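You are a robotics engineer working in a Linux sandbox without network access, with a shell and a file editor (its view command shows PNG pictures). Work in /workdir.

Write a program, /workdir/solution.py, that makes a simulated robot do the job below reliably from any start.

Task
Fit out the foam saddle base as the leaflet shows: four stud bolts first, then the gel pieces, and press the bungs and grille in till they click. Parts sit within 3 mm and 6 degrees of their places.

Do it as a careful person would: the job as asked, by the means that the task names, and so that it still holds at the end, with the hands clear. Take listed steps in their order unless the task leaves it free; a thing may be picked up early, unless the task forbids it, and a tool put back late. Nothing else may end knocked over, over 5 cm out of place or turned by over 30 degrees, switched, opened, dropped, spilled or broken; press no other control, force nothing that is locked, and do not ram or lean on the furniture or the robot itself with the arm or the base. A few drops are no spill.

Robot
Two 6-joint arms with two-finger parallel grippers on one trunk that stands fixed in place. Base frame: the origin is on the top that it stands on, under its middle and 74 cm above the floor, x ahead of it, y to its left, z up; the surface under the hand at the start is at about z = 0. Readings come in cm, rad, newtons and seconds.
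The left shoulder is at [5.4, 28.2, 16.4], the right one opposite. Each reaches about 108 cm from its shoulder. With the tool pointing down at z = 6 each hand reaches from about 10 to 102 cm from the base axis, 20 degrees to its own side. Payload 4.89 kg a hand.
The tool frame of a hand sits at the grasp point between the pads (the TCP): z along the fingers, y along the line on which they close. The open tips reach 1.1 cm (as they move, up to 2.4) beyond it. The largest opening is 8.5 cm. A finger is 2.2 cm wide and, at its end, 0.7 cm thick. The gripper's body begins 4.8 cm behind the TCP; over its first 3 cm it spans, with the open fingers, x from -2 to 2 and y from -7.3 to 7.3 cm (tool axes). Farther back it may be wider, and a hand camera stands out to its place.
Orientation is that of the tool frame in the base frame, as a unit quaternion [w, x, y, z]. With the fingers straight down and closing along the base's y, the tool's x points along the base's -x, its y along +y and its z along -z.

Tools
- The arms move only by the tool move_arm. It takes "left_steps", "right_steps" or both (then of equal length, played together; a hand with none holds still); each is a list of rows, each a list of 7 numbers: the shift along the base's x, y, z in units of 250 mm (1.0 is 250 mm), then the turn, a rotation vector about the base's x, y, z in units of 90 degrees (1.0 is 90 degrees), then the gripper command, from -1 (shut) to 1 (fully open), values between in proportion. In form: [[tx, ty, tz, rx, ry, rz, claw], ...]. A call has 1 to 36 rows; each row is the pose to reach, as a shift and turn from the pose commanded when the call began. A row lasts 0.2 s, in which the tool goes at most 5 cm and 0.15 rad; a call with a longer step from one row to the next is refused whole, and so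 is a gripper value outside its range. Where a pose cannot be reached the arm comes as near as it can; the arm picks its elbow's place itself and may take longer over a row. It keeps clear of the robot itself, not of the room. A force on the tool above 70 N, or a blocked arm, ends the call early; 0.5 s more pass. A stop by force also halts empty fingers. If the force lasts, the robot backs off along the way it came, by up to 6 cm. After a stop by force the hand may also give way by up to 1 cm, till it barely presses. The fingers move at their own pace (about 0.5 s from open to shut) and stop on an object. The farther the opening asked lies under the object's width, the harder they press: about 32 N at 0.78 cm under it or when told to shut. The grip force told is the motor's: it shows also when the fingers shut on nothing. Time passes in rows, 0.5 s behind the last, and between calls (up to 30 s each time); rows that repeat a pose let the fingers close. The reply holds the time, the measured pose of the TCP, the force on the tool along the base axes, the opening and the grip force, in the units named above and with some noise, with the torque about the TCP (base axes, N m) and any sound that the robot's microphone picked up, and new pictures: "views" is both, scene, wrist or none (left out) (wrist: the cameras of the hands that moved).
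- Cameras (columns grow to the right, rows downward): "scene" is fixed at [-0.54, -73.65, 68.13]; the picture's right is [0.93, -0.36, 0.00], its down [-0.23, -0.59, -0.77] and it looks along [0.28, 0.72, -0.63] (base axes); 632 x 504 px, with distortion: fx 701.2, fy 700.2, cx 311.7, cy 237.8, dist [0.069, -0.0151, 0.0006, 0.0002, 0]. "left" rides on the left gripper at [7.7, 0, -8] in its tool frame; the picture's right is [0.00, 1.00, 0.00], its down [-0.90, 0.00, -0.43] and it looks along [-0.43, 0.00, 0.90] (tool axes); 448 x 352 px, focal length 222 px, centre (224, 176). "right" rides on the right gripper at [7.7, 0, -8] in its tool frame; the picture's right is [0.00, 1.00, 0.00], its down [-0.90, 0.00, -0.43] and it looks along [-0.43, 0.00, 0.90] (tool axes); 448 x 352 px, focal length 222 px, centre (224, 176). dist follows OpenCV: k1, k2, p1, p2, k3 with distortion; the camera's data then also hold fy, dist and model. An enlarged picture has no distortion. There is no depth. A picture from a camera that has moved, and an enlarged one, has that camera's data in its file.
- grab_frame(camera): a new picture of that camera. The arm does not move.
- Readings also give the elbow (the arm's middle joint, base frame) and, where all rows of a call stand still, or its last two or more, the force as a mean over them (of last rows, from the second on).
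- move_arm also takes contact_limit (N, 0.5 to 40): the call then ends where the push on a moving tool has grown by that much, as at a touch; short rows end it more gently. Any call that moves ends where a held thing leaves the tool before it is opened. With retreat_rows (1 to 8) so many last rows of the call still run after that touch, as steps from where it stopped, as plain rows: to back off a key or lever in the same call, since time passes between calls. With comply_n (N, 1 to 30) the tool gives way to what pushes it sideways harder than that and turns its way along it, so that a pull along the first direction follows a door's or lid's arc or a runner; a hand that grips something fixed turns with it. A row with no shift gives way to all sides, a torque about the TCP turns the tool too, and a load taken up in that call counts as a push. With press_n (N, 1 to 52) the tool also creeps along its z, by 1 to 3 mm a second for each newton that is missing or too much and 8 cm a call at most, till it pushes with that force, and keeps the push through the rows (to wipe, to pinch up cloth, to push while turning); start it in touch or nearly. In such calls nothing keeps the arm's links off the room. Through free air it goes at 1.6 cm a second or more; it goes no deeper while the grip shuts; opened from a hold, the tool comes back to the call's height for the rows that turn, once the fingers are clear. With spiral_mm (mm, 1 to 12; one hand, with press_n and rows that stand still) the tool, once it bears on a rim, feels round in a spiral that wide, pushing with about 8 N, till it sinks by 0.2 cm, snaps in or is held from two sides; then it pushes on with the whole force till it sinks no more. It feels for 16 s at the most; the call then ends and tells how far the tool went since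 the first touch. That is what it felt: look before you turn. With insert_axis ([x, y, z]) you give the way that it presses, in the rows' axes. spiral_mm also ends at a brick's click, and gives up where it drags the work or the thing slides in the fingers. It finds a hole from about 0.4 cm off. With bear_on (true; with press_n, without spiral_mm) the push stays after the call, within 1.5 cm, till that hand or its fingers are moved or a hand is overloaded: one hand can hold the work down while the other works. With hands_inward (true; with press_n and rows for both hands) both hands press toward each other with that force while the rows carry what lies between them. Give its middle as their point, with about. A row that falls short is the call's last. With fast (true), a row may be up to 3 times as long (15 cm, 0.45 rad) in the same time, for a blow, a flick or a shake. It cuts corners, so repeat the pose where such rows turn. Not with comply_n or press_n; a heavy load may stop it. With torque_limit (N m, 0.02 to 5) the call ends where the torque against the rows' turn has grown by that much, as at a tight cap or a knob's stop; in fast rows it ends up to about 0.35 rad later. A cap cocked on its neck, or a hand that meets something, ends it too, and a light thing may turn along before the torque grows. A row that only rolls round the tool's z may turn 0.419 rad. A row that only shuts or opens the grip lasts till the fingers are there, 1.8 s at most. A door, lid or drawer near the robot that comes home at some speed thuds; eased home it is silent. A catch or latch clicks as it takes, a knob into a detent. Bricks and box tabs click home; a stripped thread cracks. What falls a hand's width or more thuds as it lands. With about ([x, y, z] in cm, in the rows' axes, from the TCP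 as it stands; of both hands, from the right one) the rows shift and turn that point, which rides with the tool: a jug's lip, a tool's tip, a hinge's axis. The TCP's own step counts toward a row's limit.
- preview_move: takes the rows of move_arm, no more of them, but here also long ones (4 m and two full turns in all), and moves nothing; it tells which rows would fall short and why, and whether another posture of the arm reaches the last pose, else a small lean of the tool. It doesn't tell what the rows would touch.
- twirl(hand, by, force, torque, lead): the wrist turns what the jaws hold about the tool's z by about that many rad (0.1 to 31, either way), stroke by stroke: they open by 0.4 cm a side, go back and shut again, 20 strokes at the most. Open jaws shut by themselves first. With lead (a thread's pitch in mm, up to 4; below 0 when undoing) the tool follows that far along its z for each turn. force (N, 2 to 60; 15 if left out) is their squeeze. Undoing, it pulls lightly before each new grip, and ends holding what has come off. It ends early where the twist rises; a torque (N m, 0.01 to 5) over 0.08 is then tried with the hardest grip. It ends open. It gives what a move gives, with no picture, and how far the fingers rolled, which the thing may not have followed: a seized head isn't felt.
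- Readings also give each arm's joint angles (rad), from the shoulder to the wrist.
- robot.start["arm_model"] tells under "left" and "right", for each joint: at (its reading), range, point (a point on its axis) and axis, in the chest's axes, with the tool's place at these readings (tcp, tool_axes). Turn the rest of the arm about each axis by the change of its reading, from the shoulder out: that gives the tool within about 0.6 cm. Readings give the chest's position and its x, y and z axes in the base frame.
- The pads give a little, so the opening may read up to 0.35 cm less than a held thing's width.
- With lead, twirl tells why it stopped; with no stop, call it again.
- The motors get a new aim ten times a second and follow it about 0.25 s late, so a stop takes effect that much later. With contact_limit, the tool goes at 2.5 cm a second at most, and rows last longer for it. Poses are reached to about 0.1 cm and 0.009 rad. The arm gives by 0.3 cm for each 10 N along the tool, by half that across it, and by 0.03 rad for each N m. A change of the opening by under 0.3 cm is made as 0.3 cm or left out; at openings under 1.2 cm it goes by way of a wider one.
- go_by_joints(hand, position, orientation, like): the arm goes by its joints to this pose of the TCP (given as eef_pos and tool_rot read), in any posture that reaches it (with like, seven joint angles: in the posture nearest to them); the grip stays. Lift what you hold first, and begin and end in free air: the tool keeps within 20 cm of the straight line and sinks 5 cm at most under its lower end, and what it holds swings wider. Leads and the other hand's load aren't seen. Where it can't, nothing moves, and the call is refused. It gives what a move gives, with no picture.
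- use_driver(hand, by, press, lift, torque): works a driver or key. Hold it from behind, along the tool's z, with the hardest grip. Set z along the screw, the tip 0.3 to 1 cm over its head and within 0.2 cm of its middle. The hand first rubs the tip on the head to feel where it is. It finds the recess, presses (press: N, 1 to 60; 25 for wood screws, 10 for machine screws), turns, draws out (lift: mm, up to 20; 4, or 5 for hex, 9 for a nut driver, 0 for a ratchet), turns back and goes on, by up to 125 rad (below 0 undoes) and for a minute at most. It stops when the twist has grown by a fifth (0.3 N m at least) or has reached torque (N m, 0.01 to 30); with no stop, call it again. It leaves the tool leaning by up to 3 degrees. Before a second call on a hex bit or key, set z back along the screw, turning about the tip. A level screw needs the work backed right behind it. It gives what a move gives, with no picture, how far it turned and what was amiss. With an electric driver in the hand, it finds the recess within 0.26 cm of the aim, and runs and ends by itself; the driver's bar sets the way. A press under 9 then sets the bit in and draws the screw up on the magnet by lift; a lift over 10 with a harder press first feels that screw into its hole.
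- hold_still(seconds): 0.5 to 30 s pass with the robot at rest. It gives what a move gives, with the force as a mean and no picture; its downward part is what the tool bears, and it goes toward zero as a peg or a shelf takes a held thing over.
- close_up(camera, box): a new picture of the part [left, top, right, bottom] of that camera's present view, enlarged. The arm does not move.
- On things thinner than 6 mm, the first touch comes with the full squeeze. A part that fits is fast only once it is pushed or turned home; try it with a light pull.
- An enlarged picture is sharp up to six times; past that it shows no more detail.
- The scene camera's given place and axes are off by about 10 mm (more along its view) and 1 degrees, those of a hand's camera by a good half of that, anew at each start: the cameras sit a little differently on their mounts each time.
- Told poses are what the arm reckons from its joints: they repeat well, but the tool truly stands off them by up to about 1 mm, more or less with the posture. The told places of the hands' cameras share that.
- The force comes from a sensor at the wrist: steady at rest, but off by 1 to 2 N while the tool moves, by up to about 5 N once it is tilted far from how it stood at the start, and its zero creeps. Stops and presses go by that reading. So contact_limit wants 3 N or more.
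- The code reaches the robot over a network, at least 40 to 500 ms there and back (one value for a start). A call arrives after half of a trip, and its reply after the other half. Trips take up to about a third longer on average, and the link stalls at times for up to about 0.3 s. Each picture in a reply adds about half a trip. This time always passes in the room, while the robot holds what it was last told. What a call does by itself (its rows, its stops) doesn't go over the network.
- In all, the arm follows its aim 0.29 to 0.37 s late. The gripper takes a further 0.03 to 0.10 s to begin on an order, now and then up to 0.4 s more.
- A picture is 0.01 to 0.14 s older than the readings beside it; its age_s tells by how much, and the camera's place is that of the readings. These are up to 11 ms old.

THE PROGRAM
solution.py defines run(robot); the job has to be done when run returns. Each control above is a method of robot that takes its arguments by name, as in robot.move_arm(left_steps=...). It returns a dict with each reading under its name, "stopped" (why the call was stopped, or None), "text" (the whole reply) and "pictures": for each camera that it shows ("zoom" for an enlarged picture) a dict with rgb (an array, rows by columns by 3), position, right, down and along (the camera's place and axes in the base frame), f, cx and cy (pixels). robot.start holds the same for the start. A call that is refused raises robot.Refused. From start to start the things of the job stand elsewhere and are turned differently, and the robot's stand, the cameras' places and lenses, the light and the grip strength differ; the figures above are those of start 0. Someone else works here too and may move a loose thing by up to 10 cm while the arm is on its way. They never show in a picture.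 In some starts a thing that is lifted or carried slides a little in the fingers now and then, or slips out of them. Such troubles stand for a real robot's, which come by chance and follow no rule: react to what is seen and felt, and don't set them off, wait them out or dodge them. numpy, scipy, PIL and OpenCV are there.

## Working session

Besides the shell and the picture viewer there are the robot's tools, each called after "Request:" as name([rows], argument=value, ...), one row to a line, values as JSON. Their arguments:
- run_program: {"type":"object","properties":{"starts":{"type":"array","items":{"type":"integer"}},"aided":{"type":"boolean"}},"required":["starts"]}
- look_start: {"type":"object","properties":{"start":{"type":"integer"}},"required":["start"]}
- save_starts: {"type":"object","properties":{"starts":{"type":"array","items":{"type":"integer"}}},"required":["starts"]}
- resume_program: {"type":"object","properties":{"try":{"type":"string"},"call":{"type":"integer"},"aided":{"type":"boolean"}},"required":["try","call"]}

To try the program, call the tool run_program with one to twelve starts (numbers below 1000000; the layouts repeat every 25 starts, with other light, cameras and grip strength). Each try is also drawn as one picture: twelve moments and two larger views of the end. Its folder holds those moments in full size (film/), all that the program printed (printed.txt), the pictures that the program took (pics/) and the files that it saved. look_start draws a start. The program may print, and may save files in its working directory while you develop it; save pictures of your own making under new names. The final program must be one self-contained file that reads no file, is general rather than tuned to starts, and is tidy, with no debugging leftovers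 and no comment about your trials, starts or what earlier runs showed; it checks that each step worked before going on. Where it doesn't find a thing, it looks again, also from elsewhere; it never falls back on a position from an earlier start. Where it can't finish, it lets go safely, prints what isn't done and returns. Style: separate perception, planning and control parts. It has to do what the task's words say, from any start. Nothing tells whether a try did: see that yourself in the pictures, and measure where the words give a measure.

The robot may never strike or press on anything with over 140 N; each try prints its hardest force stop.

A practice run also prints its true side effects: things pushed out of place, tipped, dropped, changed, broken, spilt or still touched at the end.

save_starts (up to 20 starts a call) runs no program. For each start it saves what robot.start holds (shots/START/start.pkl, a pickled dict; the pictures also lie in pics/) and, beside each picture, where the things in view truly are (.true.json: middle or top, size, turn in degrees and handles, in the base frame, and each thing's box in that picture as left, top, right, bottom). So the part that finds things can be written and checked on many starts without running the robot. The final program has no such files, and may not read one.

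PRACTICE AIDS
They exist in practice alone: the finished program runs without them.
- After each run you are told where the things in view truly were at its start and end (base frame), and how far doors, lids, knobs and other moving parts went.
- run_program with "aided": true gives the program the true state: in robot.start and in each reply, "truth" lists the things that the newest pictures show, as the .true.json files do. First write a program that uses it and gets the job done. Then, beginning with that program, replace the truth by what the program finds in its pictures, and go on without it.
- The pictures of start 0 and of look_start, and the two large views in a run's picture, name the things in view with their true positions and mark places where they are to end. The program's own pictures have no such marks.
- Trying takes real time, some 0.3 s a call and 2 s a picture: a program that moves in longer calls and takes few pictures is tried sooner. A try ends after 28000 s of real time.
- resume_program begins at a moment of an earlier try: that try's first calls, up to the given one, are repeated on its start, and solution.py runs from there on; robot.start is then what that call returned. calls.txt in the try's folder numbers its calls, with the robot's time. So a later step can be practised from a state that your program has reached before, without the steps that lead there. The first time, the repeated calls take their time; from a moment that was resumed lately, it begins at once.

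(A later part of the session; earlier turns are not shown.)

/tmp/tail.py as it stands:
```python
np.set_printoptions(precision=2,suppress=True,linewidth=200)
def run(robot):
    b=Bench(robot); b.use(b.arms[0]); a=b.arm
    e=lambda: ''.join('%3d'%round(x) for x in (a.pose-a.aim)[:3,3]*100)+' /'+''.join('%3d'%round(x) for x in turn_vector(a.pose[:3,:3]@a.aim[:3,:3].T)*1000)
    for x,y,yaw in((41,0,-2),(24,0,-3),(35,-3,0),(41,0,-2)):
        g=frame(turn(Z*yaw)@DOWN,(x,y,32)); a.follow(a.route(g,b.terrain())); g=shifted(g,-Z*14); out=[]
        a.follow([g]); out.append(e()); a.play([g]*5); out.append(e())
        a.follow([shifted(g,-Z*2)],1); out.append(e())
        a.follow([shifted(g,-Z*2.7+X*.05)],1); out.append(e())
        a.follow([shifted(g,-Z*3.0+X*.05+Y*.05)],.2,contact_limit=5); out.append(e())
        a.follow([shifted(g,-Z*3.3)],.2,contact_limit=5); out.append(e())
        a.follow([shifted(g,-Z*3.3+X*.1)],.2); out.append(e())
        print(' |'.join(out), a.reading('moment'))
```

```bash
cd /workdir && cat dev/src/30* dev/src/32* dev/src/40*
```

```text
# ======================================================================================
# Planning
# ======================================================================================

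TRAVEL_MARGIN, TRAVEL_HEIGHT = 1.8, 7.0   # the latter clears a standing bolt
BODY_POINTS = np.vstack([box_points(*box, 2.5) for box in BODY_BOXES])
LINK_POINTS = LINK_RADIUS * unit(box_points((-1, 1), (-1, 1), (-1, 0), 1.0))


@lru_cache(maxsize=64)
def hand_points(opening):
    """Points on the hand in the tool frame, closest together on the finger tips."""
    pitches = np.repeat([0.3, 0.6, 1.2, 2.0], 2)
    return np.vstack([box_points(*box, pitch) for box, pitch in zip(finger_boxes(opening), pitches)]
                     + [BODY_POINTS])


@dataclass
class Posture:
    heading: float      # of the upright plane in which the arm folds
    roll: float         # of the hand; at 0 its camera faces away from the shoulder
    links: np.ndarray   # points on the wrist and the forearm
    strain: float       # grows toward the ends of the arm's range


class Linkage:
    """The kinematics of one arm, with its elbow up."""

    def __init__(self, base):
        self.base, self.inward = base, -np.sign(base[1])
        swung_out = flat(*base[:2], 0, -self.inward * np.radians(120))
        self.parked = swung_out @ frame(DOWN, (44, WRIST_OFFSET * self.inward, 32))
        self.parked_shoulder = place(swung_out, at_height(disc(8) + (0, 14 * self.inward), 60))
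        self.plinth = at_height(disc(PLINTH_RADIUS) + base[:2], PLINTH_TOP)

    def posture(self, pose):
        """The arm's posture for a tool pose, or None if that is out of its range."""
        along = pose[:3, 2]
        wrist = pose[:3, 3] - HAND_LENGTH * along - self.base
        distance = norm(wrist[:2])
        if distance < WRIST_OFFSET + 6:
            return None
        heading = bearing(wrist) - self.inward * np.arcsin(WRIST_OFFSET / distance)
        ahead, across, _ = turn(Z * heading).T
        neck = unit(np.cross(along, across))
        cuff = wrist - WRIST_LENGTH * neck
        out, span = cuff @ ahead, np.hypot(cuff @ ahead, cuff[2])
        roll = np.arctan2(np.cross(neck, pose[:3, 0]) @ along, -neck @ pose[:3, 0])
        if not (16 < span < UPPER_ARM + FOREARM - 1.5 and out > 6
                and abs(roll) < 2.9 and abs(along @ across) < 0.88):
            return None
        rise = np.arctan2(cuff[2], out) + np.arccos(
            (UPPER_ARM ** 2 + span ** 2 - FOREARM ** 2) / (2 * UPPER_ARM * span))
        elbow = UPPER_ARM * (ahead * np.cos(rise) + Z * np.sin(rise))
        chain = [wrist, cuff, ahead * out + Z * cuff[2], elbow]
        spine = self.base + np.vstack([np.linspace(a, b, 5) for a, b in zip(chain, chain[1:])])
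        strain = (roll / 2.9) ** 4 + max(24 - span, span - 72, 0) / 8
        return Posture(heading, roll, (spine[:, None] + LINK_POINTS).reshape(-1, 3), strain)

    def coordinates(self, pose):
        """A pose as distance, bearing, height, yaw and lean, the yaw wound as the wrist is."""
        lean = turn_between(-Z, pose[:3, 2])
        offset, posture = pose[:3, 3] - self.base, self.posture(pose)
        wound = posture.heading + posture.roll if posture else bearing(offset)
        yaw = wound + wrap(bearing(lean.T @ -pose[:3, 0]) - wound)
        return np.r_[norm(offset[:2]), bearing(offset), pose[2, 3], yaw, turn_vector(lean)]

    def pose_at(self, coordinates):
        distance, angle, z, yaw, *lean = coordinates
        return frame(turn(lean) @ turn(Z * yaw) @ DOWN,
                     self.base * (1, 1, 0) + turn(Z * angle) @ (distance, 0, z))


def strain_at(linkage, pose, terrain):
    """How awkward a pose is for the arm; infinite if it is out of range or a link touches."""
    posture = linkage.posture(pose)
    if posture is None or terrain.clearance(posture.links, TRAVEL_MARGIN) < 1:
        return np.inf
    return posture.strain


def routes(linkage, start, goal, terrain, shape):
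    """Ways, as lists of poses, on which the points `shape` of the tool clear the terrain."""
    first, last = linkage.coordinates(start), linkage.coordinates(goal)
    distance = norm(goal[:2, 3] - start[:2, 3])
    count = int(max(distance / 1.5, norm(last[3:] - first[3:]) / 0.1)) + 2
    arc = [linkage.pose_at(each) for each in np.linspace(first, last, count)]
    line = np.linspace(start[:3, 3], goal[:3, 3], count)
    bounds = np.maximum(abs(line).max(0), (OPEN_SPACE, 60, np.inf))
    for extra, bow in product((0, 8, 18), (0, 1, 2)):
        way = [frame(pose[:3, :3], np.clip(at + bow * (pose[:3, 3] - at), -bounds, bounds))
               for pose, at in zip(arc, line)]
        heights = line[:, 2].copy()
        for i, pose in enumerate(way):
            points, posture = place(pose, shape), linkage.posture(pose)
            points = np.vstack([points, posture.links]) if posture else points
            heights[i] += max(TRAVEL_MARGIN - terrain.clearance(points, TRAVEL_MARGIN) + extra,
                              TRAVEL_HEIGHT - points[:, 2].min() + extra, 0)
        for _ in range(10 * count):
            heights[1:-1] = np.maximum(heights[1:-1], (heights[:-2] + heights[2:]) / 2)
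        way = [shifted(pose, Z * (z - pose[2, 3])) for pose, z in zip(way, heights)]
        if all(linkage.posture(pose) for pose in way[2:]):
            yield way + [goal]


def paced(way, stride, swing):
    """Poses along a way, at most stride cm and swing rad apart, easing in and out."""
    steps = np.array([step_between(a, b) for a, b in zip(way, way[1:])])
    lengths = np.maximum(norm(steps[:, :3], axis=1) / stride, norm(steps[:, 3:], axis=1) / swing)
    ends = np.cumsum(lengths + 1e-6)
    rows = np.arange(int(ends[-1]) + 3)
    done = np.cumsum(np.minimum(np.minimum(rows, rows[::-1]) + 1, 3))
    marks = done / done[-1] * ends[-1]
    legs = np.minimum(np.searchsorted(ends, marks), len(steps) - 1)
    return [nudged(way[i], steps[i] * (1 - (ends[i] - mark) / (lengths[i] + 1e-6)))
            for i, mark in zip(legs, marks)]


def camera_views(terrain, target, distance, yaw, tilt):
    """Tool poses that aim the camera at a target: as asked (in degrees), then others."""
    shape = hand_points(FULL_OPENING)
    for swerve, (farther, lower) in product((0, 30, -30, 70, -70), ((0, 0), (8, 10), (18, 20))):
        rotation = (turn(Z * np.radians(yaw + swerve))
                    @ turn(Y * (CAMERA_TILT - np.radians(tilt + lower))) @ DOWN)
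        pose = frame(rotation, target - rotation @ place(CAMERA_MOUNT, Z * (distance + farther)))
        if terrain.clearance(place(pose, shape), TRAVEL_MARGIN) > TRAVEL_MARGIN:
            yield pose


def upright_views(linkage, terrain, target, offsets, yaw):
    """Sets of upright tool poses with the target at these offsets from the tool, best first.

    A set is the better the nearer it is to the given yaw and the less is hidden from it.
    """
    shape, around, ranked = hand_points(FULL_OPENING), target + at_height(disc(1.2), 0), []
    for change in np.radians(range(-180, 180, 20)):
        rotation, poses, cost = turn(Z * (yaw + change)) @ DOWN, [], 0.3 * abs(change)
        for offset in offsets:
            pose = frame(rotation, target - rotation @ offset)
            lift = max(TRAVEL_MARGIN - terrain.clearance(place(pose, shape), TRAVEL_MARGIN), 0)
            poses.append(shifted(pose, Z * lift))
            hidden = terrain.hides(around, (poses[-1] @ CAMERA_MOUNT)[:3, 3]).mean()
            cost += strain_at(linkage, poses[-1], terrain) + 0.1 * lift + 3 * hidden
        if cost < np.inf:
            ranked.append((cost, poses))
    return [poses for _, poses in sorted(ranked, key=lambda entry: entry[0])]


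FINGER_GAP = 0.12      # kept between the fingers and what they must not touch
MOST_LEAN = np.radians(64)
LEANS = (0, 12, -12, 25, -25, 36, -36, 44, -44, 54, -54)
OVERTURNED = (70, -70, 90, -90, 105, -105, 118, -118, 126, -126, 135, -135)


@dataclass
class Grasp:
    pose: np.ndarray    # of the tool
    hold: np.ndarray    # the part's pose in the tool frame
    opening: float      # before the fingers shut
    width: float        # once they have shut
    cost: float
    turning: bool = False   # it serves only to set the part down another way


def lean_of(pose):
    return angle_between(pose[:3, 2], -Z)


def backed_off(pose, distance):
    return shifted(pose, -distance * pose[:3, 2])


def straightened(pose):
    return frame(turn_between(pose[:3, 2], -Z) @ pose[:3, :3], pose[:3, 3])


def room_for_hand(pose, shape, terrain, berth=0.2):
    """How far the hand could still sink at a pose, its fingers `berth` away from things."""
    points, body = place(pose, shape), shape[:, 2] < -4.5
    return min(terrain.clearance(points[~body], berth) - FINGER_GAP,
               terrain.clearance(points[body], 0.8) - 0.8)


def holds(point, width, yaws, leans, slides=(0, 0.55, -0.55), cost=0):
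    """Ways to hold a part at a point: its pose in the tool frame, the width held and a cost."""
    for yaw, lean, slide, bite in product(yaws, leans, slides, (0.55, 0.2)):
        rotation = turn(Y * np.radians(lean)) @ DOWN @ turn(Z * np.radians(yaw))
        contact = np.array([slide, 0, tip_reach(width) - bite])
        yield (frame(rotation, contact - rotation @ point), width,
               cost + 2 * np.radians(lean) ** 2 + 0.6 * abs(slide) + 4 * (0.55 - bite))


def fitting_holds(kind):
    """The holds in which a part can be put into its seat."""
    if not kind.seatings:
        return holds(kind.grip, kind.width, range(0, 360, 15), LEANS[:9 if kind is BOLT else 5])
    slides = (0, 0.55, -0.55) + (1.2, -1.2) * (kind.seatings == 2)
    return chain(holds(kind.grip, kind.width, (0, 180), LEANS[:5], slides),
                 holds(Z * kind.grip[2], kind.length, (90, 270), LEANS[:5], cost=1.5))


def turning_holds(kind, leans=LEANS + OVERTURNED):
    """The holds in which a part can be turned over or moved to a better place."""
    yaws = (90, 270) if kind.seatings else range(0, 360, 30)
    if kind is BOLT:
        return chain(holds(kind.grip, kind.width, yaws, leans),
                     holds(Z * kind.height / 2, SHANK_WIDTH, yaws, leans, cost=5))
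    return holds(Z * kind.height / 2, kind.length, yaws, leans)


def grasps(linkage, part, terrain, options):
    """The grasps of a part for which the hand has room, best first."""
    ranked, uphill = [], 0 if part.kind.seatings else bearing(part.pose[2])
    for hold, width, cost in options:
        pose = part.pose @ flat(0, 0, 0, uphill) @ inv(hold)
        if lean_of(pose) < MOST_LEAN and room_for_hand(pose, hand_points(width), terrain) > 0:
            cost += lean_of(pose) ** 2 + pose[2, 1] ** 2 + strain_at(linkage, pose, terrain)
            ranked += [(Grasp(pose, hold, min(width + spare, FULL_OPENING), width, cost + risk), berth)
                       for spare, berth, risk in ((1.8, 0.8, 0), (1.8, 0.2, 0.5), (0.7, 0.2, 1.1))
                       if cost < np.inf]
    for grasp, berth in sorted(ranked, key=lambda entry: entry[0].cost):
        if all(room_for_hand(backed_off(grasp.pose, back), hand_points(grasp.opening), terrain, berth) > 0
               for back in (0, 2, 4)):
            yield grasp


def turns_about_z(count):
    return [flat(0, 0, 0, yaw) for yaw in np.arange(count) * 2 * np.pi / count]


def release_height(pose, width, terrain):
    """How far above a pose the fingers have to open, so as not to touch anything."""
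    return max(-room_for_hand(pose, hand_points(width + RELEASE), terrain), 0)


def placements(linkage, seat, grasp, terrain):
    """The seated poses, in the saddle frame, to which a held part can be brought, best first."""
    ranked = []
    for way_round in turns_about_z(seat.kind.seatings or 24):
        pose = terrain.saddle @ seat.pose @ way_round @ inv(grasp.hold)
        short = release_height(pose, grasp.width, terrain)
        cost = strain_at(linkage, shifted(pose, Z * short), terrain)
        if short < seat.kind.guided and cost < np.inf:
            facing_middle = -pose[:3, 0] @ unit(terrain.saddle[:3, 3] - pose[:3, 3])
            ranked.append((cost + short - 0.3 * facing_middle, seat.pose @ way_round))
    return [goal for _, goal in sorted(ranked, key=lambda entry: entry[0])]


def press_poses(linkage, seat, point, terrain):
    """Tool poses with the shut finger tips on a point of a seated part's top, best first."""
    top = terrain.saddle @ seat.pose @ flat(*point, seat.kind.height + tip_reach(0))
    poses = [top @ way_round @ frame(DOWN)
             for way_round in turns_about_z(2 if seat.kind.seatings else 12)]
    free = [pose for pose in poses if terrain.clearance(place(pose, BODY_POINTS), 0.8) > 0.8]
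    return sorted(free, key=lambda pose: strain_at(linkage, pose, terrain))


def free_spots(terrain):
    """Places on the board with room around them, the roomiest first."""
    spots = place(terrain.saddle, [(x, side * y, BOARD_TOP - SADDLE_TOP) for x in range(-10, 12, 3)
                                   for y in (16, 19, 22, 25) for side in (1, -1)])
    rings = np.array([at_height(disc(radius), 0) for radius in range(12)])
    level = abs(terrain.height(spots[:, None, None] + rings) - BOARD_TOP) < 0.05
    room = level.all(2).cumprod(1).sum(1)
    return [spots[i] for i in np.argsort(-room) if room[i] > 4]


def set_downs(linkage, kind, hold, width, terrain):
    """Tool poses that set a held part on a free spot: upright if the hand can, else on its side.

    The part may be let go at a slant from which it drops the right way.
    """
    shape, pitch = hand_points(width + RELEASE), np.arctan2(hold[0, 2], -hold[2, 2])
    rests = [(0, 2), (BOLT_REST_TILT, 15)] if kind is BOLT else [(0, 70 if kind is PAD else 35), (90, 10)]
    for (tilt, slant), most in product(np.radians(rests), np.radians((54, 47, 43, 39, 34, 25))):
        wanted = pitch - np.copysign(tilt, pitch)
        lean = np.clip(wanted, -most, most)
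        if abs(lean - wanted) > slant:
            continue
        for spot, way in product(free_spots(terrain)[:16], turns_about_z(12)):
            held, rested = (
                resting_on(kind, about_middle(kind, way[:3, :3] @ turn(Y * angle) @ DOWN @ hold[:3, :3], spot),
                           BOARD_TOP) for angle in (lean, wanted))
            pose = held @ inv(hold)
            room = room_for_hand(pose, shape, terrain, 0.8)
            again = fitting_holds(kind) if kind is BOLT or not tilt else turning_holds(kind, LEANS)
            if (room > -0.3 and strain_at(linkage, pose, terrain) < 0.5
                    and next(grasps(linkage, Part(kind, rested), terrain, again), None)):
                yield shifted(pose, Z * max(-room, 0))


# ======================================================================================
# Control
# ======================================================================================

class Trouble(Exception):
    """A step did not work out."""


class SaddleLost(Trouble):
    """The saddle base has to be found anew."""


class Arm:
    """One arm with its gripper and its camera."""

    def __init__(self, robot, name):
        self.robot, self.name, self.reply = robot, name, robot.start
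        chest = frame(np.transpose(robot.start["chest axes"]), robot.start["chest position"])
        self.linkage = Linkage(place(chest, robot.start["arm_model"][name]["point"][0]))
        self.aim, self.opening = self.pose, FULL_OPENING
        self.load = np.empty((0, 3))    # points of the held part, in the tool frame
        self.clicks = 0                 # heard so far
        self.lens = Picture(robot.start["pictures"][name], Camera(CAMERA_MOUNT), self.width)
        self.camera = Camera(inv(self.pose) @ self.lens.told)

    def reading(self, what):
        return np.array(self.reply[f"{self.name}_{what}"], float)

    @property
    def pose(self):
        rotation = Rotation.from_quat(np.roll(self.reading("tool_rot"), -1))
        return frame(rotation.as_matrix(), self.reading("eef_pos"))

    @property
    def width(self):
        return float(self.reading("width"))

    @property
    def holding(self):
        return len(self.load) > 0

    def rows(self, poses):
        claw, rows, last = np.clip(2 * self.opening / FULL_OPENING - 1, -1, 1), [], np.zeros(3)
        for pose in poses:
            short = turn_vector(pose[:3, :3] @ self.aim[:3, :3].T)
            last = min(short, short - 2 * np.pi * unit(short), key=lambda way: norm(way - last))
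            shift = pose[:3, 3] - self.aim[:3, 3]
            rows.append(np.r_[shift / 25, last / (np.pi / 2), claw].tolist())
        return {f"{self.name}_steps": rows}

    def can_follow(self, way):
        picks = np.unique(np.linspace(0, len(way) - 1, 36).round().astype(int))
        try:
            reply = self.robot.preview_move(**self.rows([way[i] for i in picks]))
        except self.robot.Refused:
            return False
        return "every row is in reach" in reply["text"]

    def play(self, poses, **options):
        """Go through these poses, one a row.  Tells whether the arm got to the end."""
        for rows in np.array_split(poses, -(-len(poses) // 24)):
            self.reply = self.robot.move_arm(**self.rows(rows), **options)
            self.aim = rows[-1]
            self.clicks += any(sound in self.reply["text"] for sound in ("snap", "click"))
            if self.holding and ("left the tool" in self.reply["text"] or self.width < 0.3):
                self.aim, self.load = self.pose, self.load[:0]
                raise Trouble("the part slipped out of the fingers")
            if self.reply["stopped"] or "out of reach" in self.reply["text"]:
                self.aim = self.pose
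                return False
        return True

    def follow(self, way, stride=3.5, settle=3, **options):
        return self.play(paced([self.aim] + way, stride, 0.12) + way[-1:] * settle, **options)

    def travel(self, way, stride=3.5):
        """Follow a way through free air, and bring the aim in step with where that ends."""
        if not self.follow(way, stride):
            raise Trouble(f"the {self.name} arm: {self.reply['stopped'] or 'out of reach'}")
        drift = step_between(self.aim, self.pose)
        self.aim = nudged(self.aim, drift * np.repeat(norm(drift.reshape(2, 3), axis=1) > (0.11, 0.01), 3))

    def route(self, goal, terrain, then=()):
        """A way to the goal after which the arm can go on through `then`, or None."""
        shape = np.vstack([hand_points(self.width), hand_points(self.opening), self.load])
        for way in routes(self.linkage, self.aim, goal, terrain, shape):
            if self.can_follow(way + list(then)):
                return way
        return None

    def reach(self, sequences, terrain):
        """Go to the start of the first sequence of poses that the arm can do, and return it."""
        for poses in islice(sequences, 30):
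            within_range = strain_at(self.linkage, poses[0], terrain) < np.inf
            way = within_range and self.route(poses[0], terrain, poses[1:])
            if way:
                self.travel(way)
                return poses
        raise Trouble(f"the {self.name} arm has no free way")

    def go(self, goals, terrain):
        self.reach(([goal] for goal in goals), terrain)

    def set_opening(self, opening):
        self.opening = opening
        return self.play([self.aim] * 4)

    def let_go(self):
        """Open the fingers a little and draw them out."""
        self.load = self.load[:0]
        self.set_opening(min(self.width + RELEASE, FULL_OPENING))
        self.travel([shifted(backed_off(self.aim, 2), Z * 2)], 1.5)

    def look(self, target, size):
        """An enlarged picture that takes in `size` cm around a target."""
        lens, camera = self.lens, self.pose @ self.camera.mount @ self.camera.eye
        depth = max((target - camera[:3, 3]) @ camera[:3, 2], 1)
        half = lens.size / 2 * np.clip(size * lens.focal / depth / lens.size[1], 0.17, 1)
        middle = np.clip(lens.project(target, camera), half, lens.size - half)
        box = np.r_[np.ceil(middle - half), np.floor(middle + half)].astype(int).tolist()
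        reply = self.robot.close_up(camera=self.name, box=box)
        return Picture(reply["pictures"]["zoom"], self.camera, self.width)
```

```bash
cd /workdir && cat dev/src/50* dev/src/52*
```

```text
CALIBRATION_VIEWS = [(27, -50, 25), (25, 20, 0), (27, 20, 40), (27, 110, 20), (42, 60, 15)]
SURVEY_TILES = [(10, 15), (10, 35), (-6, 35), (-6, 15), (-22, 15), (-22, 35)]
CLOSE_OFFSETS = [(6, 3, 10), (-1.5, 0, 9)]
POSSIBLE, CERTAIN = 0.2, 0.33     # qualities of a fit


class Bench:
    """Keeps track of where things are, by looking.  One arm works; the other is parked."""

    def __init__(self, robot):
        self.arms = [Arm(robot, "left"), Arm(robot, "right")]
        self.arm = self.arms[-1]
        self.saddle = None
        self.loose = []     # parts as last seen
        self.fitted = []    # seats that hold their part
        self.blanks = []    # sightings that a close look did not bear out

    def terrain(self, parts=None, arm=None):
        """The terrain with these loose parts (else all), as an arm finds it."""
        if self.saddle is None:
            return Terrain.unseen()
        idle = next(other for other in self.arms if other is not (arm or self.arm))
        parts = (self.loose if parts is None else parts) + [
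            Part(seat.kind, self.saddle @ seat.pose) for seat in self.fitted]
        return Terrain(self.saddle, TRUNK + [idle.linkage.parked_shoulder]
                       + [each.linkage.plinth for each in self.arms]
                       + [solid for part in parts for solid in part.solids])

    def besides(self, part):
        return [other for other in self.loose if other is not part]

    def lies_in(self, part, seat):
        return part.kind is seat.kind and norm(part.middle - part.kind.middle(self.saddle @ seat.pose)) < 0.35

    def spares(self, kind):
        return [part for part in self.loose
                if part.kind is kind and not any(self.lies_in(part, seat) for seat in SEATS)]

    def mark_fitted(self, seat):
        seated = Part(seat.kind, self.saddle @ seat.pose)
        self.loose = [part for part in self.loose if norm((part.middle - seated.middle)[:2]) > 1.5]
        self.fitted.append(seat)

    def park(self):
        self.arm.go([self.arm.linkage.parked], self.terrain())

    def use(self, arm):
        if arm is not self.arm:
            self.park()
            self.arm = arm

    def view(self, target, size, distance, yaw, tilt):
        """A picture of a target from about this distance and direction, in degrees."""
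        terrain, arm = self.terrain(), self.arm
        arm.opening = FULL_OPENING
        arm.go(camera_views(terrain, target, distance, yaw * arm.linkage.inward, tilt), terrain)
        return arm.look(target, size)

    def views(self, requests):
        """The pictures of those of the requested views that can be reached."""
        pictures = []
        for request in requests:
            with suppress(Trouble):
                pictures.append(self.view(*request))
        return pictures

    def locate_saddle(self):
        for view in ((42, 30, 8), (48, 70, 20), (40, -20, 25)):
            saddle = find_saddle(self.view(TABLE_MIDDLE, 200, *view), self.fitted)
            if saddle is not None:
                self.saddle = levelled(saddle)
                return
        raise Trouble("the saddle base is not to be seen")

    def track_saddle(self, target, covering=()):
        """Measure the saddle anew from where the hand is, since it lies loose."""
        for size, reaches in ((14, (9, 6, 4, 2)), (26, (14, 10, 6, 4, 2))):
            picture = self.arm.look(target, size)
            saddle = follow_saddle(picture, self.saddle, self.fitted, reaches, covering)
            if saddle is not None:
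                self.saddle = saddle
                return picture
        raise SaddleLost("the saddle base is not where it was")

    def calibrate_camera(self):
        """Find how the working hand's camera sits on its mount, and its colour cast."""
        for swerve in (0, 25, -25):
            self.locate_saddle()
            pictures = self.views([(self.saddle[:3, 3], 22, distance, yaw + swerve, tilt)
                                   for distance, yaw, tilt in CALIBRATION_VIEWS])
            result = calibrate(pictures, self.saddle)
            if result:
                self.arm.camera.eye, self.saddle = result
                self.arm.camera.gain = self.arm.camera.gain * white_balance(pictures, self.saddle)
                return
        raise Trouble(f"the {self.arm.name} camera could not be calibrated")

    def far_half(self, swerve=0):
        """Pictures of the half of the table that lies across from the working arm."""
        side = self.arm.linkage.inward
        return self.views([(place(self.saddle, (x, y * side, -6)), 27, 34,
                            swerve + (70 if x > -10 else 110), 20 if y > 20 else 5)
                           for x, y in SURVEY_TILES])

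    def prepare(self):
        for arm in self.arms:
            arm.go([shifted(arm.aim, X * min(OPEN_SPACE - arm.aim[0, 3], 0))], self.terrain())
        pictures = []
        for arm in self.arms:
            self.use(arm)
            self.calibrate_camera()
            pictures += self.far_half()
        self.take_stock(pictures, lambda point: True)

    def search(self, kind, pictures, within, count, least):
        """Loose parts of a kind in the pictures, at places where within(point) holds."""
        terrain = self.terrain([])
        taken = [part.middle for part in self.blanks if part.kind is kind] + [
            place(self.saddle @ seat.pose, kind.grip) for seat in self.fitted
            if seat.kind.colour == kind.colour]

        def wanted(point):
            return (within(point) and terrain.in_work_area(point)
                    and all(norm((point - other)[:2]) > 1.5 for other in taken))

        return find_parts(kind, pictures, terrain, wanted, count, least) if pictures else []

    def take_stock(self, pictures, within):
        """Replace what is known of the loose parts in a region by what the pictures show."""
        self.loose = [part for part in self.loose if not within(part.middle)]
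        for kind in KINDS:
            count = (sum(seat.kind is kind and seat not in self.fitted for seat in SEATS)
                     - sum(part.kind is kind and part.quality > 0.5 for part in self.loose))
            if count > 0:
                self.loose += self.search(kind, pictures, within, count, POSSIBLE)

    def look_around(self, point):
        target = np.r_[point[:2], min(self.terrain([]).height(point), SADDLE_TOP) + 1]
        pictures = self.views([(target, 28, 34, yaw, tilt) for yaw, tilt in ((20, 22), (70, 0), (120, 22))])
        self.take_stock(pictures, lambda other: norm((other - point)[:2]) < 13)

    def look_everywhere(self, swerve):
        pictures = []
        for arm in sorted(self.arms, key=lambda arm: arm is not self.arm):
            self.use(arm)
            pictures += self.far_half(swerve) + self.views([(self.saddle[:3, 3], 27, 34, swerve, 10)])
        self.blanks = self.blanks[len(self.blanks) // 2 + 1:]
        self.take_stock(pictures, lambda point: True)

    def examine(self, sighting, yaw):
        """The part as a close look from two places shows it."""
        arm, terrain, target, pictures = self.arm, self.terrain(), sighting.middle, []
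        arm.opening = FULL_OPENING
        for pose in arm.reach(upright_views(arm.linkage, terrain, target, CLOSE_OFFSETS, yaw), terrain):
            arm.go([pose], terrain)
            pictures.append(arm.look(target, sighting.kind.size + 3))
        found = self.search(sighting.kind, pictures, lambda p: norm((p - target)[:2]) < 3, 1, CERTAIN)
        self.loose = [part for part in self.besides(sighting)
                      if not any(norm(part.middle - other.middle) < 1 for other in found)] + found
        if not found:
            self.blanks.append(sighting)
            raise Trouble(f"no {sighting.kind.name} shows where one was seen")
        return found[0]

    def inspect(self, seat):
        """Whether a part lies in the seat, as seen from one of two sides."""
        arm, terrain, yaw = self.arm, self.terrain(), bearing(-self.arm.aim[:3, 0])
        target = place(self.saddle, seat.pose[:3, 3] * (1, 1, 0))
        arm.opening = FULL_OPENING
        for swerve in (0, 1.5):
            arm.reach(upright_views(arm.linkage, terrain, target, [(2, 0, 9)], yaw + swerve), terrain)
            unknown = np.vstack([place(self.saddle, seat.rim) + Z * lift for lift in (0, 1)])
            if is_seated(self.track_saddle(target, [unknown]), seat, self.saddle):
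                return True
        return False


ATTEMPTS = 12
APPROACH, HOVER = 3.0, 3.0
TOUCH, PRESS_FORCES = 5, (10, 20, 32)
PRESS_POINTS = [(0, 0), (0.3, 0), (-0.3, 0), (0, 0.3), (0, -0.3), (0, 0)]   # in lengths and widths
PECKS = [[(0, 0), (0, 0)],                                                  # along the tool's x and y
         [(0, 0), (0.11, 0), (-0.11, 0), (0, 0.08), (0, -0.08)],
         [(0, 0), (0.22, 0), (-0.22, 0), (0.1, 0.08), (-0.1, -0.08), (0.1, -0.08), (-0.1, 0.08)],
         [(0.34, 0), (-0.34, 0), (0, 0.2), (0, -0.2), (0.48, 0), (-0.48, 0)]]


class Fitter:
    """Brings a part into one seat."""

    def __init__(self, bench, seat):
        self.bench, self.seat, self.kind = bench, seat, seat.kind
        self.hold = None        # the pose of the held part in the tool frame
        self.last_seen = None   # where the part in work was last known to be
        self.setbacks = []      # the arm and the place of each attempt that failed

    @property
    def arm(self):
        return self.bench.arm

    def grasp_choices(self, arm, part):
        """Grasps that let the part be fitted; after them, those that let it be turned."""
        terrain = self.bench.terrain(self.bench.besides(part), arm)
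        for grasp in islice(grasps(arm.linkage, part, terrain, fitting_holds(self.kind)), 40):
            if placements(arm.linkage, self.seat, grasp, terrain):
                yield grasp
        for grasp in islice(grasps(arm.linkage, part, terrain, turning_holds(self.kind)), 40):
            if any(True for _ in set_downs(arm.linkage, self.kind, grasp.hold, grasp.width, terrain)):
                yield replace(grasp, cost=grasp.cost + 5, turning=True)

    def choose(self):
        """A part, the arm to take it with and a likely grasp; what lies on the saddle goes first."""
        choices = []
        for part, arm in product(self.bench.spares(self.kind), self.bench.arms):
            for grasp in islice(self.grasp_choices(arm, part), 1):
                setbacks = sum(1 + (other is arm) for other, at in self.setbacks if norm(at - part.middle) < 2)
                in_the_way = part.quality > CERTAIN and part.middle[2] > SADDLE_TOP - POCKET_DEPTH
                cost = (grasp.cost + setbacks + (arm is not self.arm) - 20 * in_the_way
                        + 10 * max(0.5 - part.quality, 0))
                choices.append((cost, part, arm, grasp))
        return min(choices, key=lambda choice: choice[0])[1:] if choices else None

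    def pick(self, part):
        """Take the part up.  Returns the grasp in which it is held."""
        arm, terrain = self.arm, self.bench.terrain()
        for grasp in self.grasp_choices(arm, part):
            before = backed_off(grasp.pose, APPROACH)
            way = arm.route(before, terrain, [grasp.pose, shifted(grasp.pose, Z * APPROACH)])
            if way:
                break
        else:
            raise Trouble(f"the {arm.name} hand cannot get at the part")
        arm.opening = grasp.opening
        arm.travel(way)
        if not still_there(arm.look(part.middle, self.kind.size + 3), part, self.bench.terrain([])):
            raise Trouble("the part is no longer where it was")
        if arm.follow([grasp.pose], 0.5, contact_limit=TOUCH):
            arm.set_opening(0)
        if abs(arm.width - grasp.width) > 0.3:
            arm.set_opening(grasp.opening)
            arm.travel([before], 1)
            raise Trouble("the fingers did not close on the part")
        self.bench.loose.remove(part)
        self.hold = shifted(grasp.hold, step_between(arm.pose, grasp.pose)[:3] * (1, 0, 1))
        arm.load = place(self.hold, self.kind.corners)
        arm.travel([shifted(arm.aim, Z * APPROACH)], 1)
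        return replace(grasp, hold=self.hold)

    def measure_hold(self, grasp):
        """See how the part sits in the fingers now."""
        picture = self.arm.look(self.kind.middle(self.arm.pose @ grasp.hold), self.kind.size + 2)
        part = fit_held(picture, self.kind, grasp.hold)
        if part.quality > POSSIBLE:
            self.hold = inv(picture.tool) @ part.pose
            self.arm.load = place(self.hold, self.kind.corners)

    def insert(self, grasp):
        """Lower the held part into its recess, as far as the fingers allow, and let it go."""
        arm, bench, terrain, depth = self.arm, self.bench, self.bench.terrain(), -self.seat.pose[2, 3]
        for goal in placements(arm.linkage, self.seat, grasp, terrain):
            home = bench.saddle @ goal @ inv(grasp.hold)
            above = shifted(home, Z * (depth + HOVER))
            way = arm.route(straightened(above), terrain, [above, shifted(home, Z * self.kind.guided)])
            if way:
                break
        else:
            raise Trouble(f"the {arm.name} hand cannot get at the seat")
        for offsets in PECKS:
            arm.travel(way)
            self.measure_hold(grasp)
            held = Part(self.kind, arm.pose @ self.hold)
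            bench.track_saddle(place(bench.saddle @ goal, Z * depth), held.solids)
            home = bench.saddle @ goal @ inv(self.hold)
            short = release_height(home, grasp.width, bench.terrain())
            if short > self.kind.guided + 0.15:
                raise Trouble("the part has slid too far in the fingers")
            if self.peck([shifted(home, above[:3, :3] @ (x, y, 0) * (1, 1, 0)) for x, y in offsets], short):
                return arm.let_go()
            way = [above, straightened(above)]
        raise Trouble("the part does not go in")

    def peck(self, homes, short):
        """Lower the tool toward each of these poses in turn, till the part enters its recess."""
        arm, height = self.arm, -self.seat.pose[2, 3]
        way = [shifted(homes[0], Z * (height + HOVER))]
        for home in homes:
            arm.travel(way + [shifted(home, Z * (height + 0.5))], 1)
            free = arm.follow([shifted(home, Z * short)], 0.2, contact_limit=TOUCH)
            height, way = arm.pose[2, 3] - home[2, 3], [shifted(arm.aim, Z * 0.4)]
            if free or height < self.kind.guided:
                return True
        return False

    def set_down(self, grasp):
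        """Put the held part on the board, as nearly upright as the hand can turn it."""
        arm, terrain = self.arm, self.bench.terrain()
        self.measure_hold(grasp)
        poses = set_downs(arm.linkage, self.kind, self.hold, grasp.width, terrain)
        _, pose = arm.reach(([shifted(pose, Z * APPROACH), pose] for pose in poses), terrain)
        arm.follow([pose], 0.3, contact_limit=TOUCH)
        arm.let_go()
        self.bench.loose.append(Part(self.kind, pose @ self.hold, 0))

    def bring(self, sighting, likely):
        """Take a part to the seat; or, if it lies badly or does not go in, set it down anew."""
        self.last_seen = sighting.middle
        grasp = self.pick(self.bench.examine(sighting, bearing(-straightened(likely.pose)[:3, 0])))
        try:
            if not grasp.turning:
                self.insert(grasp)
        finally:
            try:
                if self.arm.holding:
                    self.set_down(grasp)
            finally:
                self.last_seen = self.arm.pose[:3, 3]

    def press(self):
        """Push the part in with the shut fingers, till it clicks if it has a catch."""
        arm, terrain = self.arm, self.bench.terrain()
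        arm.opening, is_down = 0, False
        for point in np.array(PRESS_POINTS) * (self.kind.length, self.kind.width):
            poses = press_poses(arm.linkage, self.seat, point, terrain)
            above, home = arm.reach([[backed_off(pose, APPROACH), pose] for pose in poses], terrain)
            clicks = arm.clicks
            arm.follow([backed_off(home, -0.3)], 0.2, contact_limit=TOUCH)
            for force in PRESS_FORCES:
                arm.play([arm.aim] * 6, press_n=force)
                is_down = abs(arm.pose[2, 3] - home[2, 3]) < 0.2
                is_home = is_down and (arm.clicks > clicks or not self.kind.clicks)
                if is_home:
                    break
            arm.travel([above], 1.5)
            if is_home:
                break
        return is_down

    def attempt(self, number):
        """One go at the seat.  Tells whether it holds its part afterwards."""
        choice = self.choose()
        if choice:
            sighting, arm, likely = choice
            self.setbacks.append((arm, sighting.middle))
            with self.reporting():
                self.bench.use(arm)
                self.bring(sighting, likely)
        if self.bench.inspect(self.seat) and (self.kind is BOLT or self.press()):
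            return True
        if choice:
            self.bench.look_around(self.last_seen)
        else:
            self.bench.look_everywhere(swerve=(-40, 25, 0)[number % 3])
        return False

    @contextmanager
    def reporting(self):
        """Tell of a trouble and carry on, unless the hand is left with the part in it."""
        try:
            yield
        except Trouble as trouble:
            if self.arm.holding:
                raise
            print(f"{self.seat.name}: {trouble}; looking again")
            if isinstance(trouble, SaddleLost):
                self.bench.locate_saddle()

    def fit(self):
        for number in range(ATTEMPTS):
            with self.reporting():
                if self.attempt(number):
                    return self.bench.mark_fitted(self.seat)
        raise Trouble(f"the {self.seat.name} could not be fitted")


def run(robot):
    bench = Bench(robot)
    try:
        bench.prepare()
        for seat in SEATS:
            Fitter(bench, seat).fit()
    except (Trouble, robot.Refused) as trouble:
        print(f"Stopped: {trouble}")
    with suppress(Trouble, robot.Refused):
        bench.park()
    missing = [seat.name for seat in SEATS if seat not in bench.fitted]
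    print("Not fitted: " + ", ".join(missing) if missing else "All parts are fitted.")
```

```bash
cd /workdir && cat dev/build.sh dev/ev.sh dev/ed.py dev/spy.py dev/tail_d.py dev/lg.py dev/fake.py
```

```text
#!/bin/bash
# usage: build.sh [tail.py]
cd /workdir; cat dev/src/*.py $@ > solution.py; python3 -c "import solution"
#!/bin/bash
sed -e "s/{'contact_limit': \([0-9]*\)}/CL/; s/stopped in row/row/; s/(\(left\|right\) hand).*force on the.*//; s/{'press_n': \([0-9]*\)}/P\1/; s/  */ /g; s/\([0-9]\)\. /\1 /g" /workdir/runs/$1/events.txt | cut -c1-${2:-150}
def sub(f,a,b,n=1):
    import glob
    p=glob.glob('/workdir/dev/src/'+f+'*')[0]
    s=open(p).read(); assert s.count(a)>=1,(f,a); open(p,'w').write(s.replace(a,b) if n==0 else s.replace(a,b,n))
import pickle, time
np.set_printoptions(precision=2,suppress=True,linewidth=170)
NM={'stud bolt':BOLT,'large gel pad':PAD,'slim gel strip':STRIP,'orange bung':BUNG,'vent grille':GRILLE}
LOG=[]; TR={}
class Spy:
    def __init__(s,r): s.r=r; s.start=r.start; s.Refused=r.Refused; s.t=0; s.truth=None
    def __getattr__(s,n):
        def f(**k):
            r=getattr(s.r,n)(**k); s.last=r; s.t=r.get('time_s',s.t); s.truth=r.get('truth') if n=='close_up' else s.truth
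            for t in r.get('truth') or []: TR[(t['name'],tuple(t['centre']))]=t
            return r
        return f
_look=Arm.look
def look(a,target,size,tag=None,**k):
    import sys
    p=_look(a,target,size); d=dict(a.robot.last['pictures']['zoom']); d['png']=cv2.imencode('.png',d.pop('rgb'))[1]; p.index=len(LOG)
    LOG.append(dict(tag=tag or sys._getframe(1).f_code.co_name,data=d,eye=a.camera.eye,mount=a.camera.mount,gain=a.camera.gain,width=a.width,hand=a.name,target=target,t=a.robot.t,truth=a.robot.last.get('truth'),**k)); return p
Arm.look=look

def _truth(kind,point):
    T=[t for t in (SPY.truth or []) if NM.get(t['name']) is kind]
    t=min(T,key=lambda t:norm(point-t['centre']),default=None)
    return 'none' if t is None else 'err%s tilt%s'%((point-t['centre']).round(2),t['tilt'])
EV=[]
def ev(*a): EV.append('%6.1f %3d '%(SPY.t,len(LOG)-1)+' '.join(map(str,a)))
def wrap_m(cls,name,after=None,before=None):
    f=getattr(cls,name) if cls else globals()[name]
    def g(*a,**k):
        if before: before(*a,**k)
        try: r=f(*a,**k)
        except Trouble as e:
            if not getattr(e,'told',0): ev('   !!',name,e); e.told=1
            raise
        if after: after(r,*a,**k)
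        return r
    if cls: setattr(cls,name,g)
    else: globals()[name]=g
def tilt(p): return int(round(np.degrees(angle_between(p[:3,2],Z))))
def note(**k): LOG[-1].update(k)
wrap_m(Fitter,'fit',before=lambda s:ev('==',s.seat.name))
wrap_m(Bench,'take_stock',lambda r,s,P,w:(note(stock=[p.index for p in P],saddle=s.saddle,fitted=len(s.fitted)),ev('stock',[(p.kind.name[-4:],*p.middle.round().astype(int).tolist(),tilt(p.pose),round(float(p.quality),2)) for p in s.loose if w(p.middle)])))
wrap_m(Bench,'search',lambda r,s,k,P,*a:note(kind=k.name,saddle=s.saddle,fitted=len(s.fitted),found=[(p.pose,p.quality) for p in r]))
wrap_m(Bench,'examine',lambda r,s,*a:ev('  examine',s.arm.name,r.middle.round(1),'tilt',tilt(r.pose),'q%.2f'%r.quality,_truth(r.kind,r.middle)))
wrap_m(Fitter,'pick',lambda r,s,*a:ev('  pick w%.2f lean%d cost%.2f'%(s.arm.width,np.degrees(lean_of(r.pose)),r.cost),'TURN'*r.turning))
def _held(r,p,k,hold):
    h=inv(p.tool)@r.pose; note(hold=hold,kind=k.name,pose=r.pose)
    ev('  held q%.2f'%r.quality,place(h,k.grip)-place(hold,k.grip),np.degrees(turn_vector(h[:3,:3]@hold[:3,:3].T)).round(1),_truth(k,r.middle))
wrap_m(None,'fit_held',_held)
wrap_m(Bench,'track_saddle',lambda r,s,*a:note(saddle=s.saddle,fitted=len(s.fitted)))
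wrap_m(None,'fit_saddle',lambda r,*a:LOG[-1].setdefault('sq',r[1]))
wrap_m(Fitter,'insert'); wrap_m(Fitter,'press'); wrap_m(Fitter,'set_down',lambda r,s,g:ev('  set down',s.bench.loose[-1].middle.round(1),tilt(s.bench.loose[-1].pose)))
def _seated(r,p,seat,sad):
    note(seat=SEATS.index(seat),saddle=sad); ev('  seated',r,_truth(seat.kind,seat.kind.middle(sad@seat.pose)))
wrap_m(None,'is_seated',_seated)
def _play(r,a,poses,**k):
    txt=a.reply['text']; heard=[l for l in txt.split('\n') if 'heard' in l or 'spiral_mm' in k and not l.startswith(('left','right','chest','time'))]
    if not r or 'press_n' in k or heard: ev('     play','SPIRAL' if 'spiral_mm' in k else k,'dz%.2f'%(a.pose[2,3]-poses[-1][2,3]),'z%.2f'%a.pose[2,3],a.reading('wrist_force').round(),(a.reply['stopped'] or ('' if r else 'short'))[:50],*heard)
wrap_m(Arm,'play',_play)
PV=[0,0]
def _cf(r,a,way):
    PV[bool(r)]+=1
wrap_m(Arm,'can_follow',_cf)
_run=run
def run(robot):
    global SPY
    SPY=Spy(robot); t=time.process_time()
    try: _run(SPY)
    finally:
        print('t %.0f cpu %.0f pics %d previews'%(SPY.t,time.process_time()-t,len(LOG)),PV)
        pickle.dump(LOG,open('log.pkl','wb')); open('events.txt','w').write('\n'.join(EV)+'\n')
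import sys;sys.path[:0]=['/workdir','/workdir/dev']
from solution import *
from mont import mont
import pickle,time,glob
np.set_printoptions(precision=3,suppress=True,linewidth=170)
KN={k.name:k for k in KINDS}
def load(r): return pickle.load(open(glob.glob(f'/workdir/runs/{r}/log.pkl')[0],'rb'))
def dec(l):
    return l['data'] if 'rgb' in l['data'] else dict(l['data'],rgb=cv2.imdecode(l['data']['png'],1))
def pic(l):
    c=Camera(l['mount']); c.eye=l['eye']; c.gain=l.get('gain',c.gain); return Picture(dec(l),c,l['width'])
def raw(l): return np.ascontiguousarray(dec(l)['rgb'][:,:,::-1])
def draw(p,parts,im=None,col=(0,0,255)):
    im=p.rgb[:,:,::-1].astype(np.uint8).copy() if im is None else im
    for q in parts:
        for u in silhouette(p,q.kind.solids,q.pose,.1)[1]: cv2.circle(im,tuple(np.clip(u,-99,999).round().astype(int)),0,col,-1)
    return im
def crops(tr,part,size=300):
    ims=[]
    for e in tr.edges(part.pose,.05,tr.plain):
        p=e.picture; c=p.project(part.middle); r=(max(part.kind.length,part.kind.height)/2+.7)*p.scale(part.middle); k=size/2/r
        if not e.sought: continue
        im=cv2.warpAffine(p.rgb[:,:,::-1].astype(np.uint8),np.array([[k,0,size/2-k*c[0]],[0,k,size/2-k*c[1]]]),(size,size),flags=cv2.INTER_CUBIC)
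        for u in silhouette(p,part.kind.solids,part.pose)[1]: cv2.circle(im,tuple(((u-c)*k+size/2).round().astype(int)),0,(0,0,255),-1)
        for u in e.pixels: cv2.circle(im,tuple(((u-c)*k+size/2).round().astype(int)),1,(0,255,0),-1)
        cv2.putText(im,'%.2f'%agreement(part.pose,[e],.6+.008*p.scale(part.middle)),(3,14),0,.5,(0,255,255)); ims.append(im)
    return ims
NM={'stud bolt':BOLT,'large gel pad':PAD,'slim gel strip':STRIP,'orange bung':BUNG,'vent grille':GRILLE}
from lg import *
class Fake:
    class Refused(Exception): pass
    def __init__(s,n=0): s.start=pickle.load(open(f'/workdir/shots/{n}/start.pkl','rb'))
    def preview_move(s,**k): return {'text':'every row is in reach'}
def bench(n=0,saddle=None):
    b=Bench(Fake(n)); b.saddle=flat(35,0,7.5) if saddle is None else saddle; return b
```

```bash
cd /workdir && dev/build.sh dev/spy.py dev/tail_d.py && ls runs | tail -30 && ls shots
```

```text
007_start13
007_start17
007_start23
008_start11
008_start6
009_start11
009_start6
010_start11
010_start6
011_start1
011_start13
011_start17
011_start23
011_start43
011_start5
011_start59
011_start7
012_start0
013_start0
013_start2
013_start3
013_start4
014_start4
015_start2
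016_start0
016_start13
016_start17
016_start2
016_start3
016_start4
0
1
10
11
12
13
14
15
16
17
18
19
2
20
21
22
23
24
3
4
5
6
7
8
9
```

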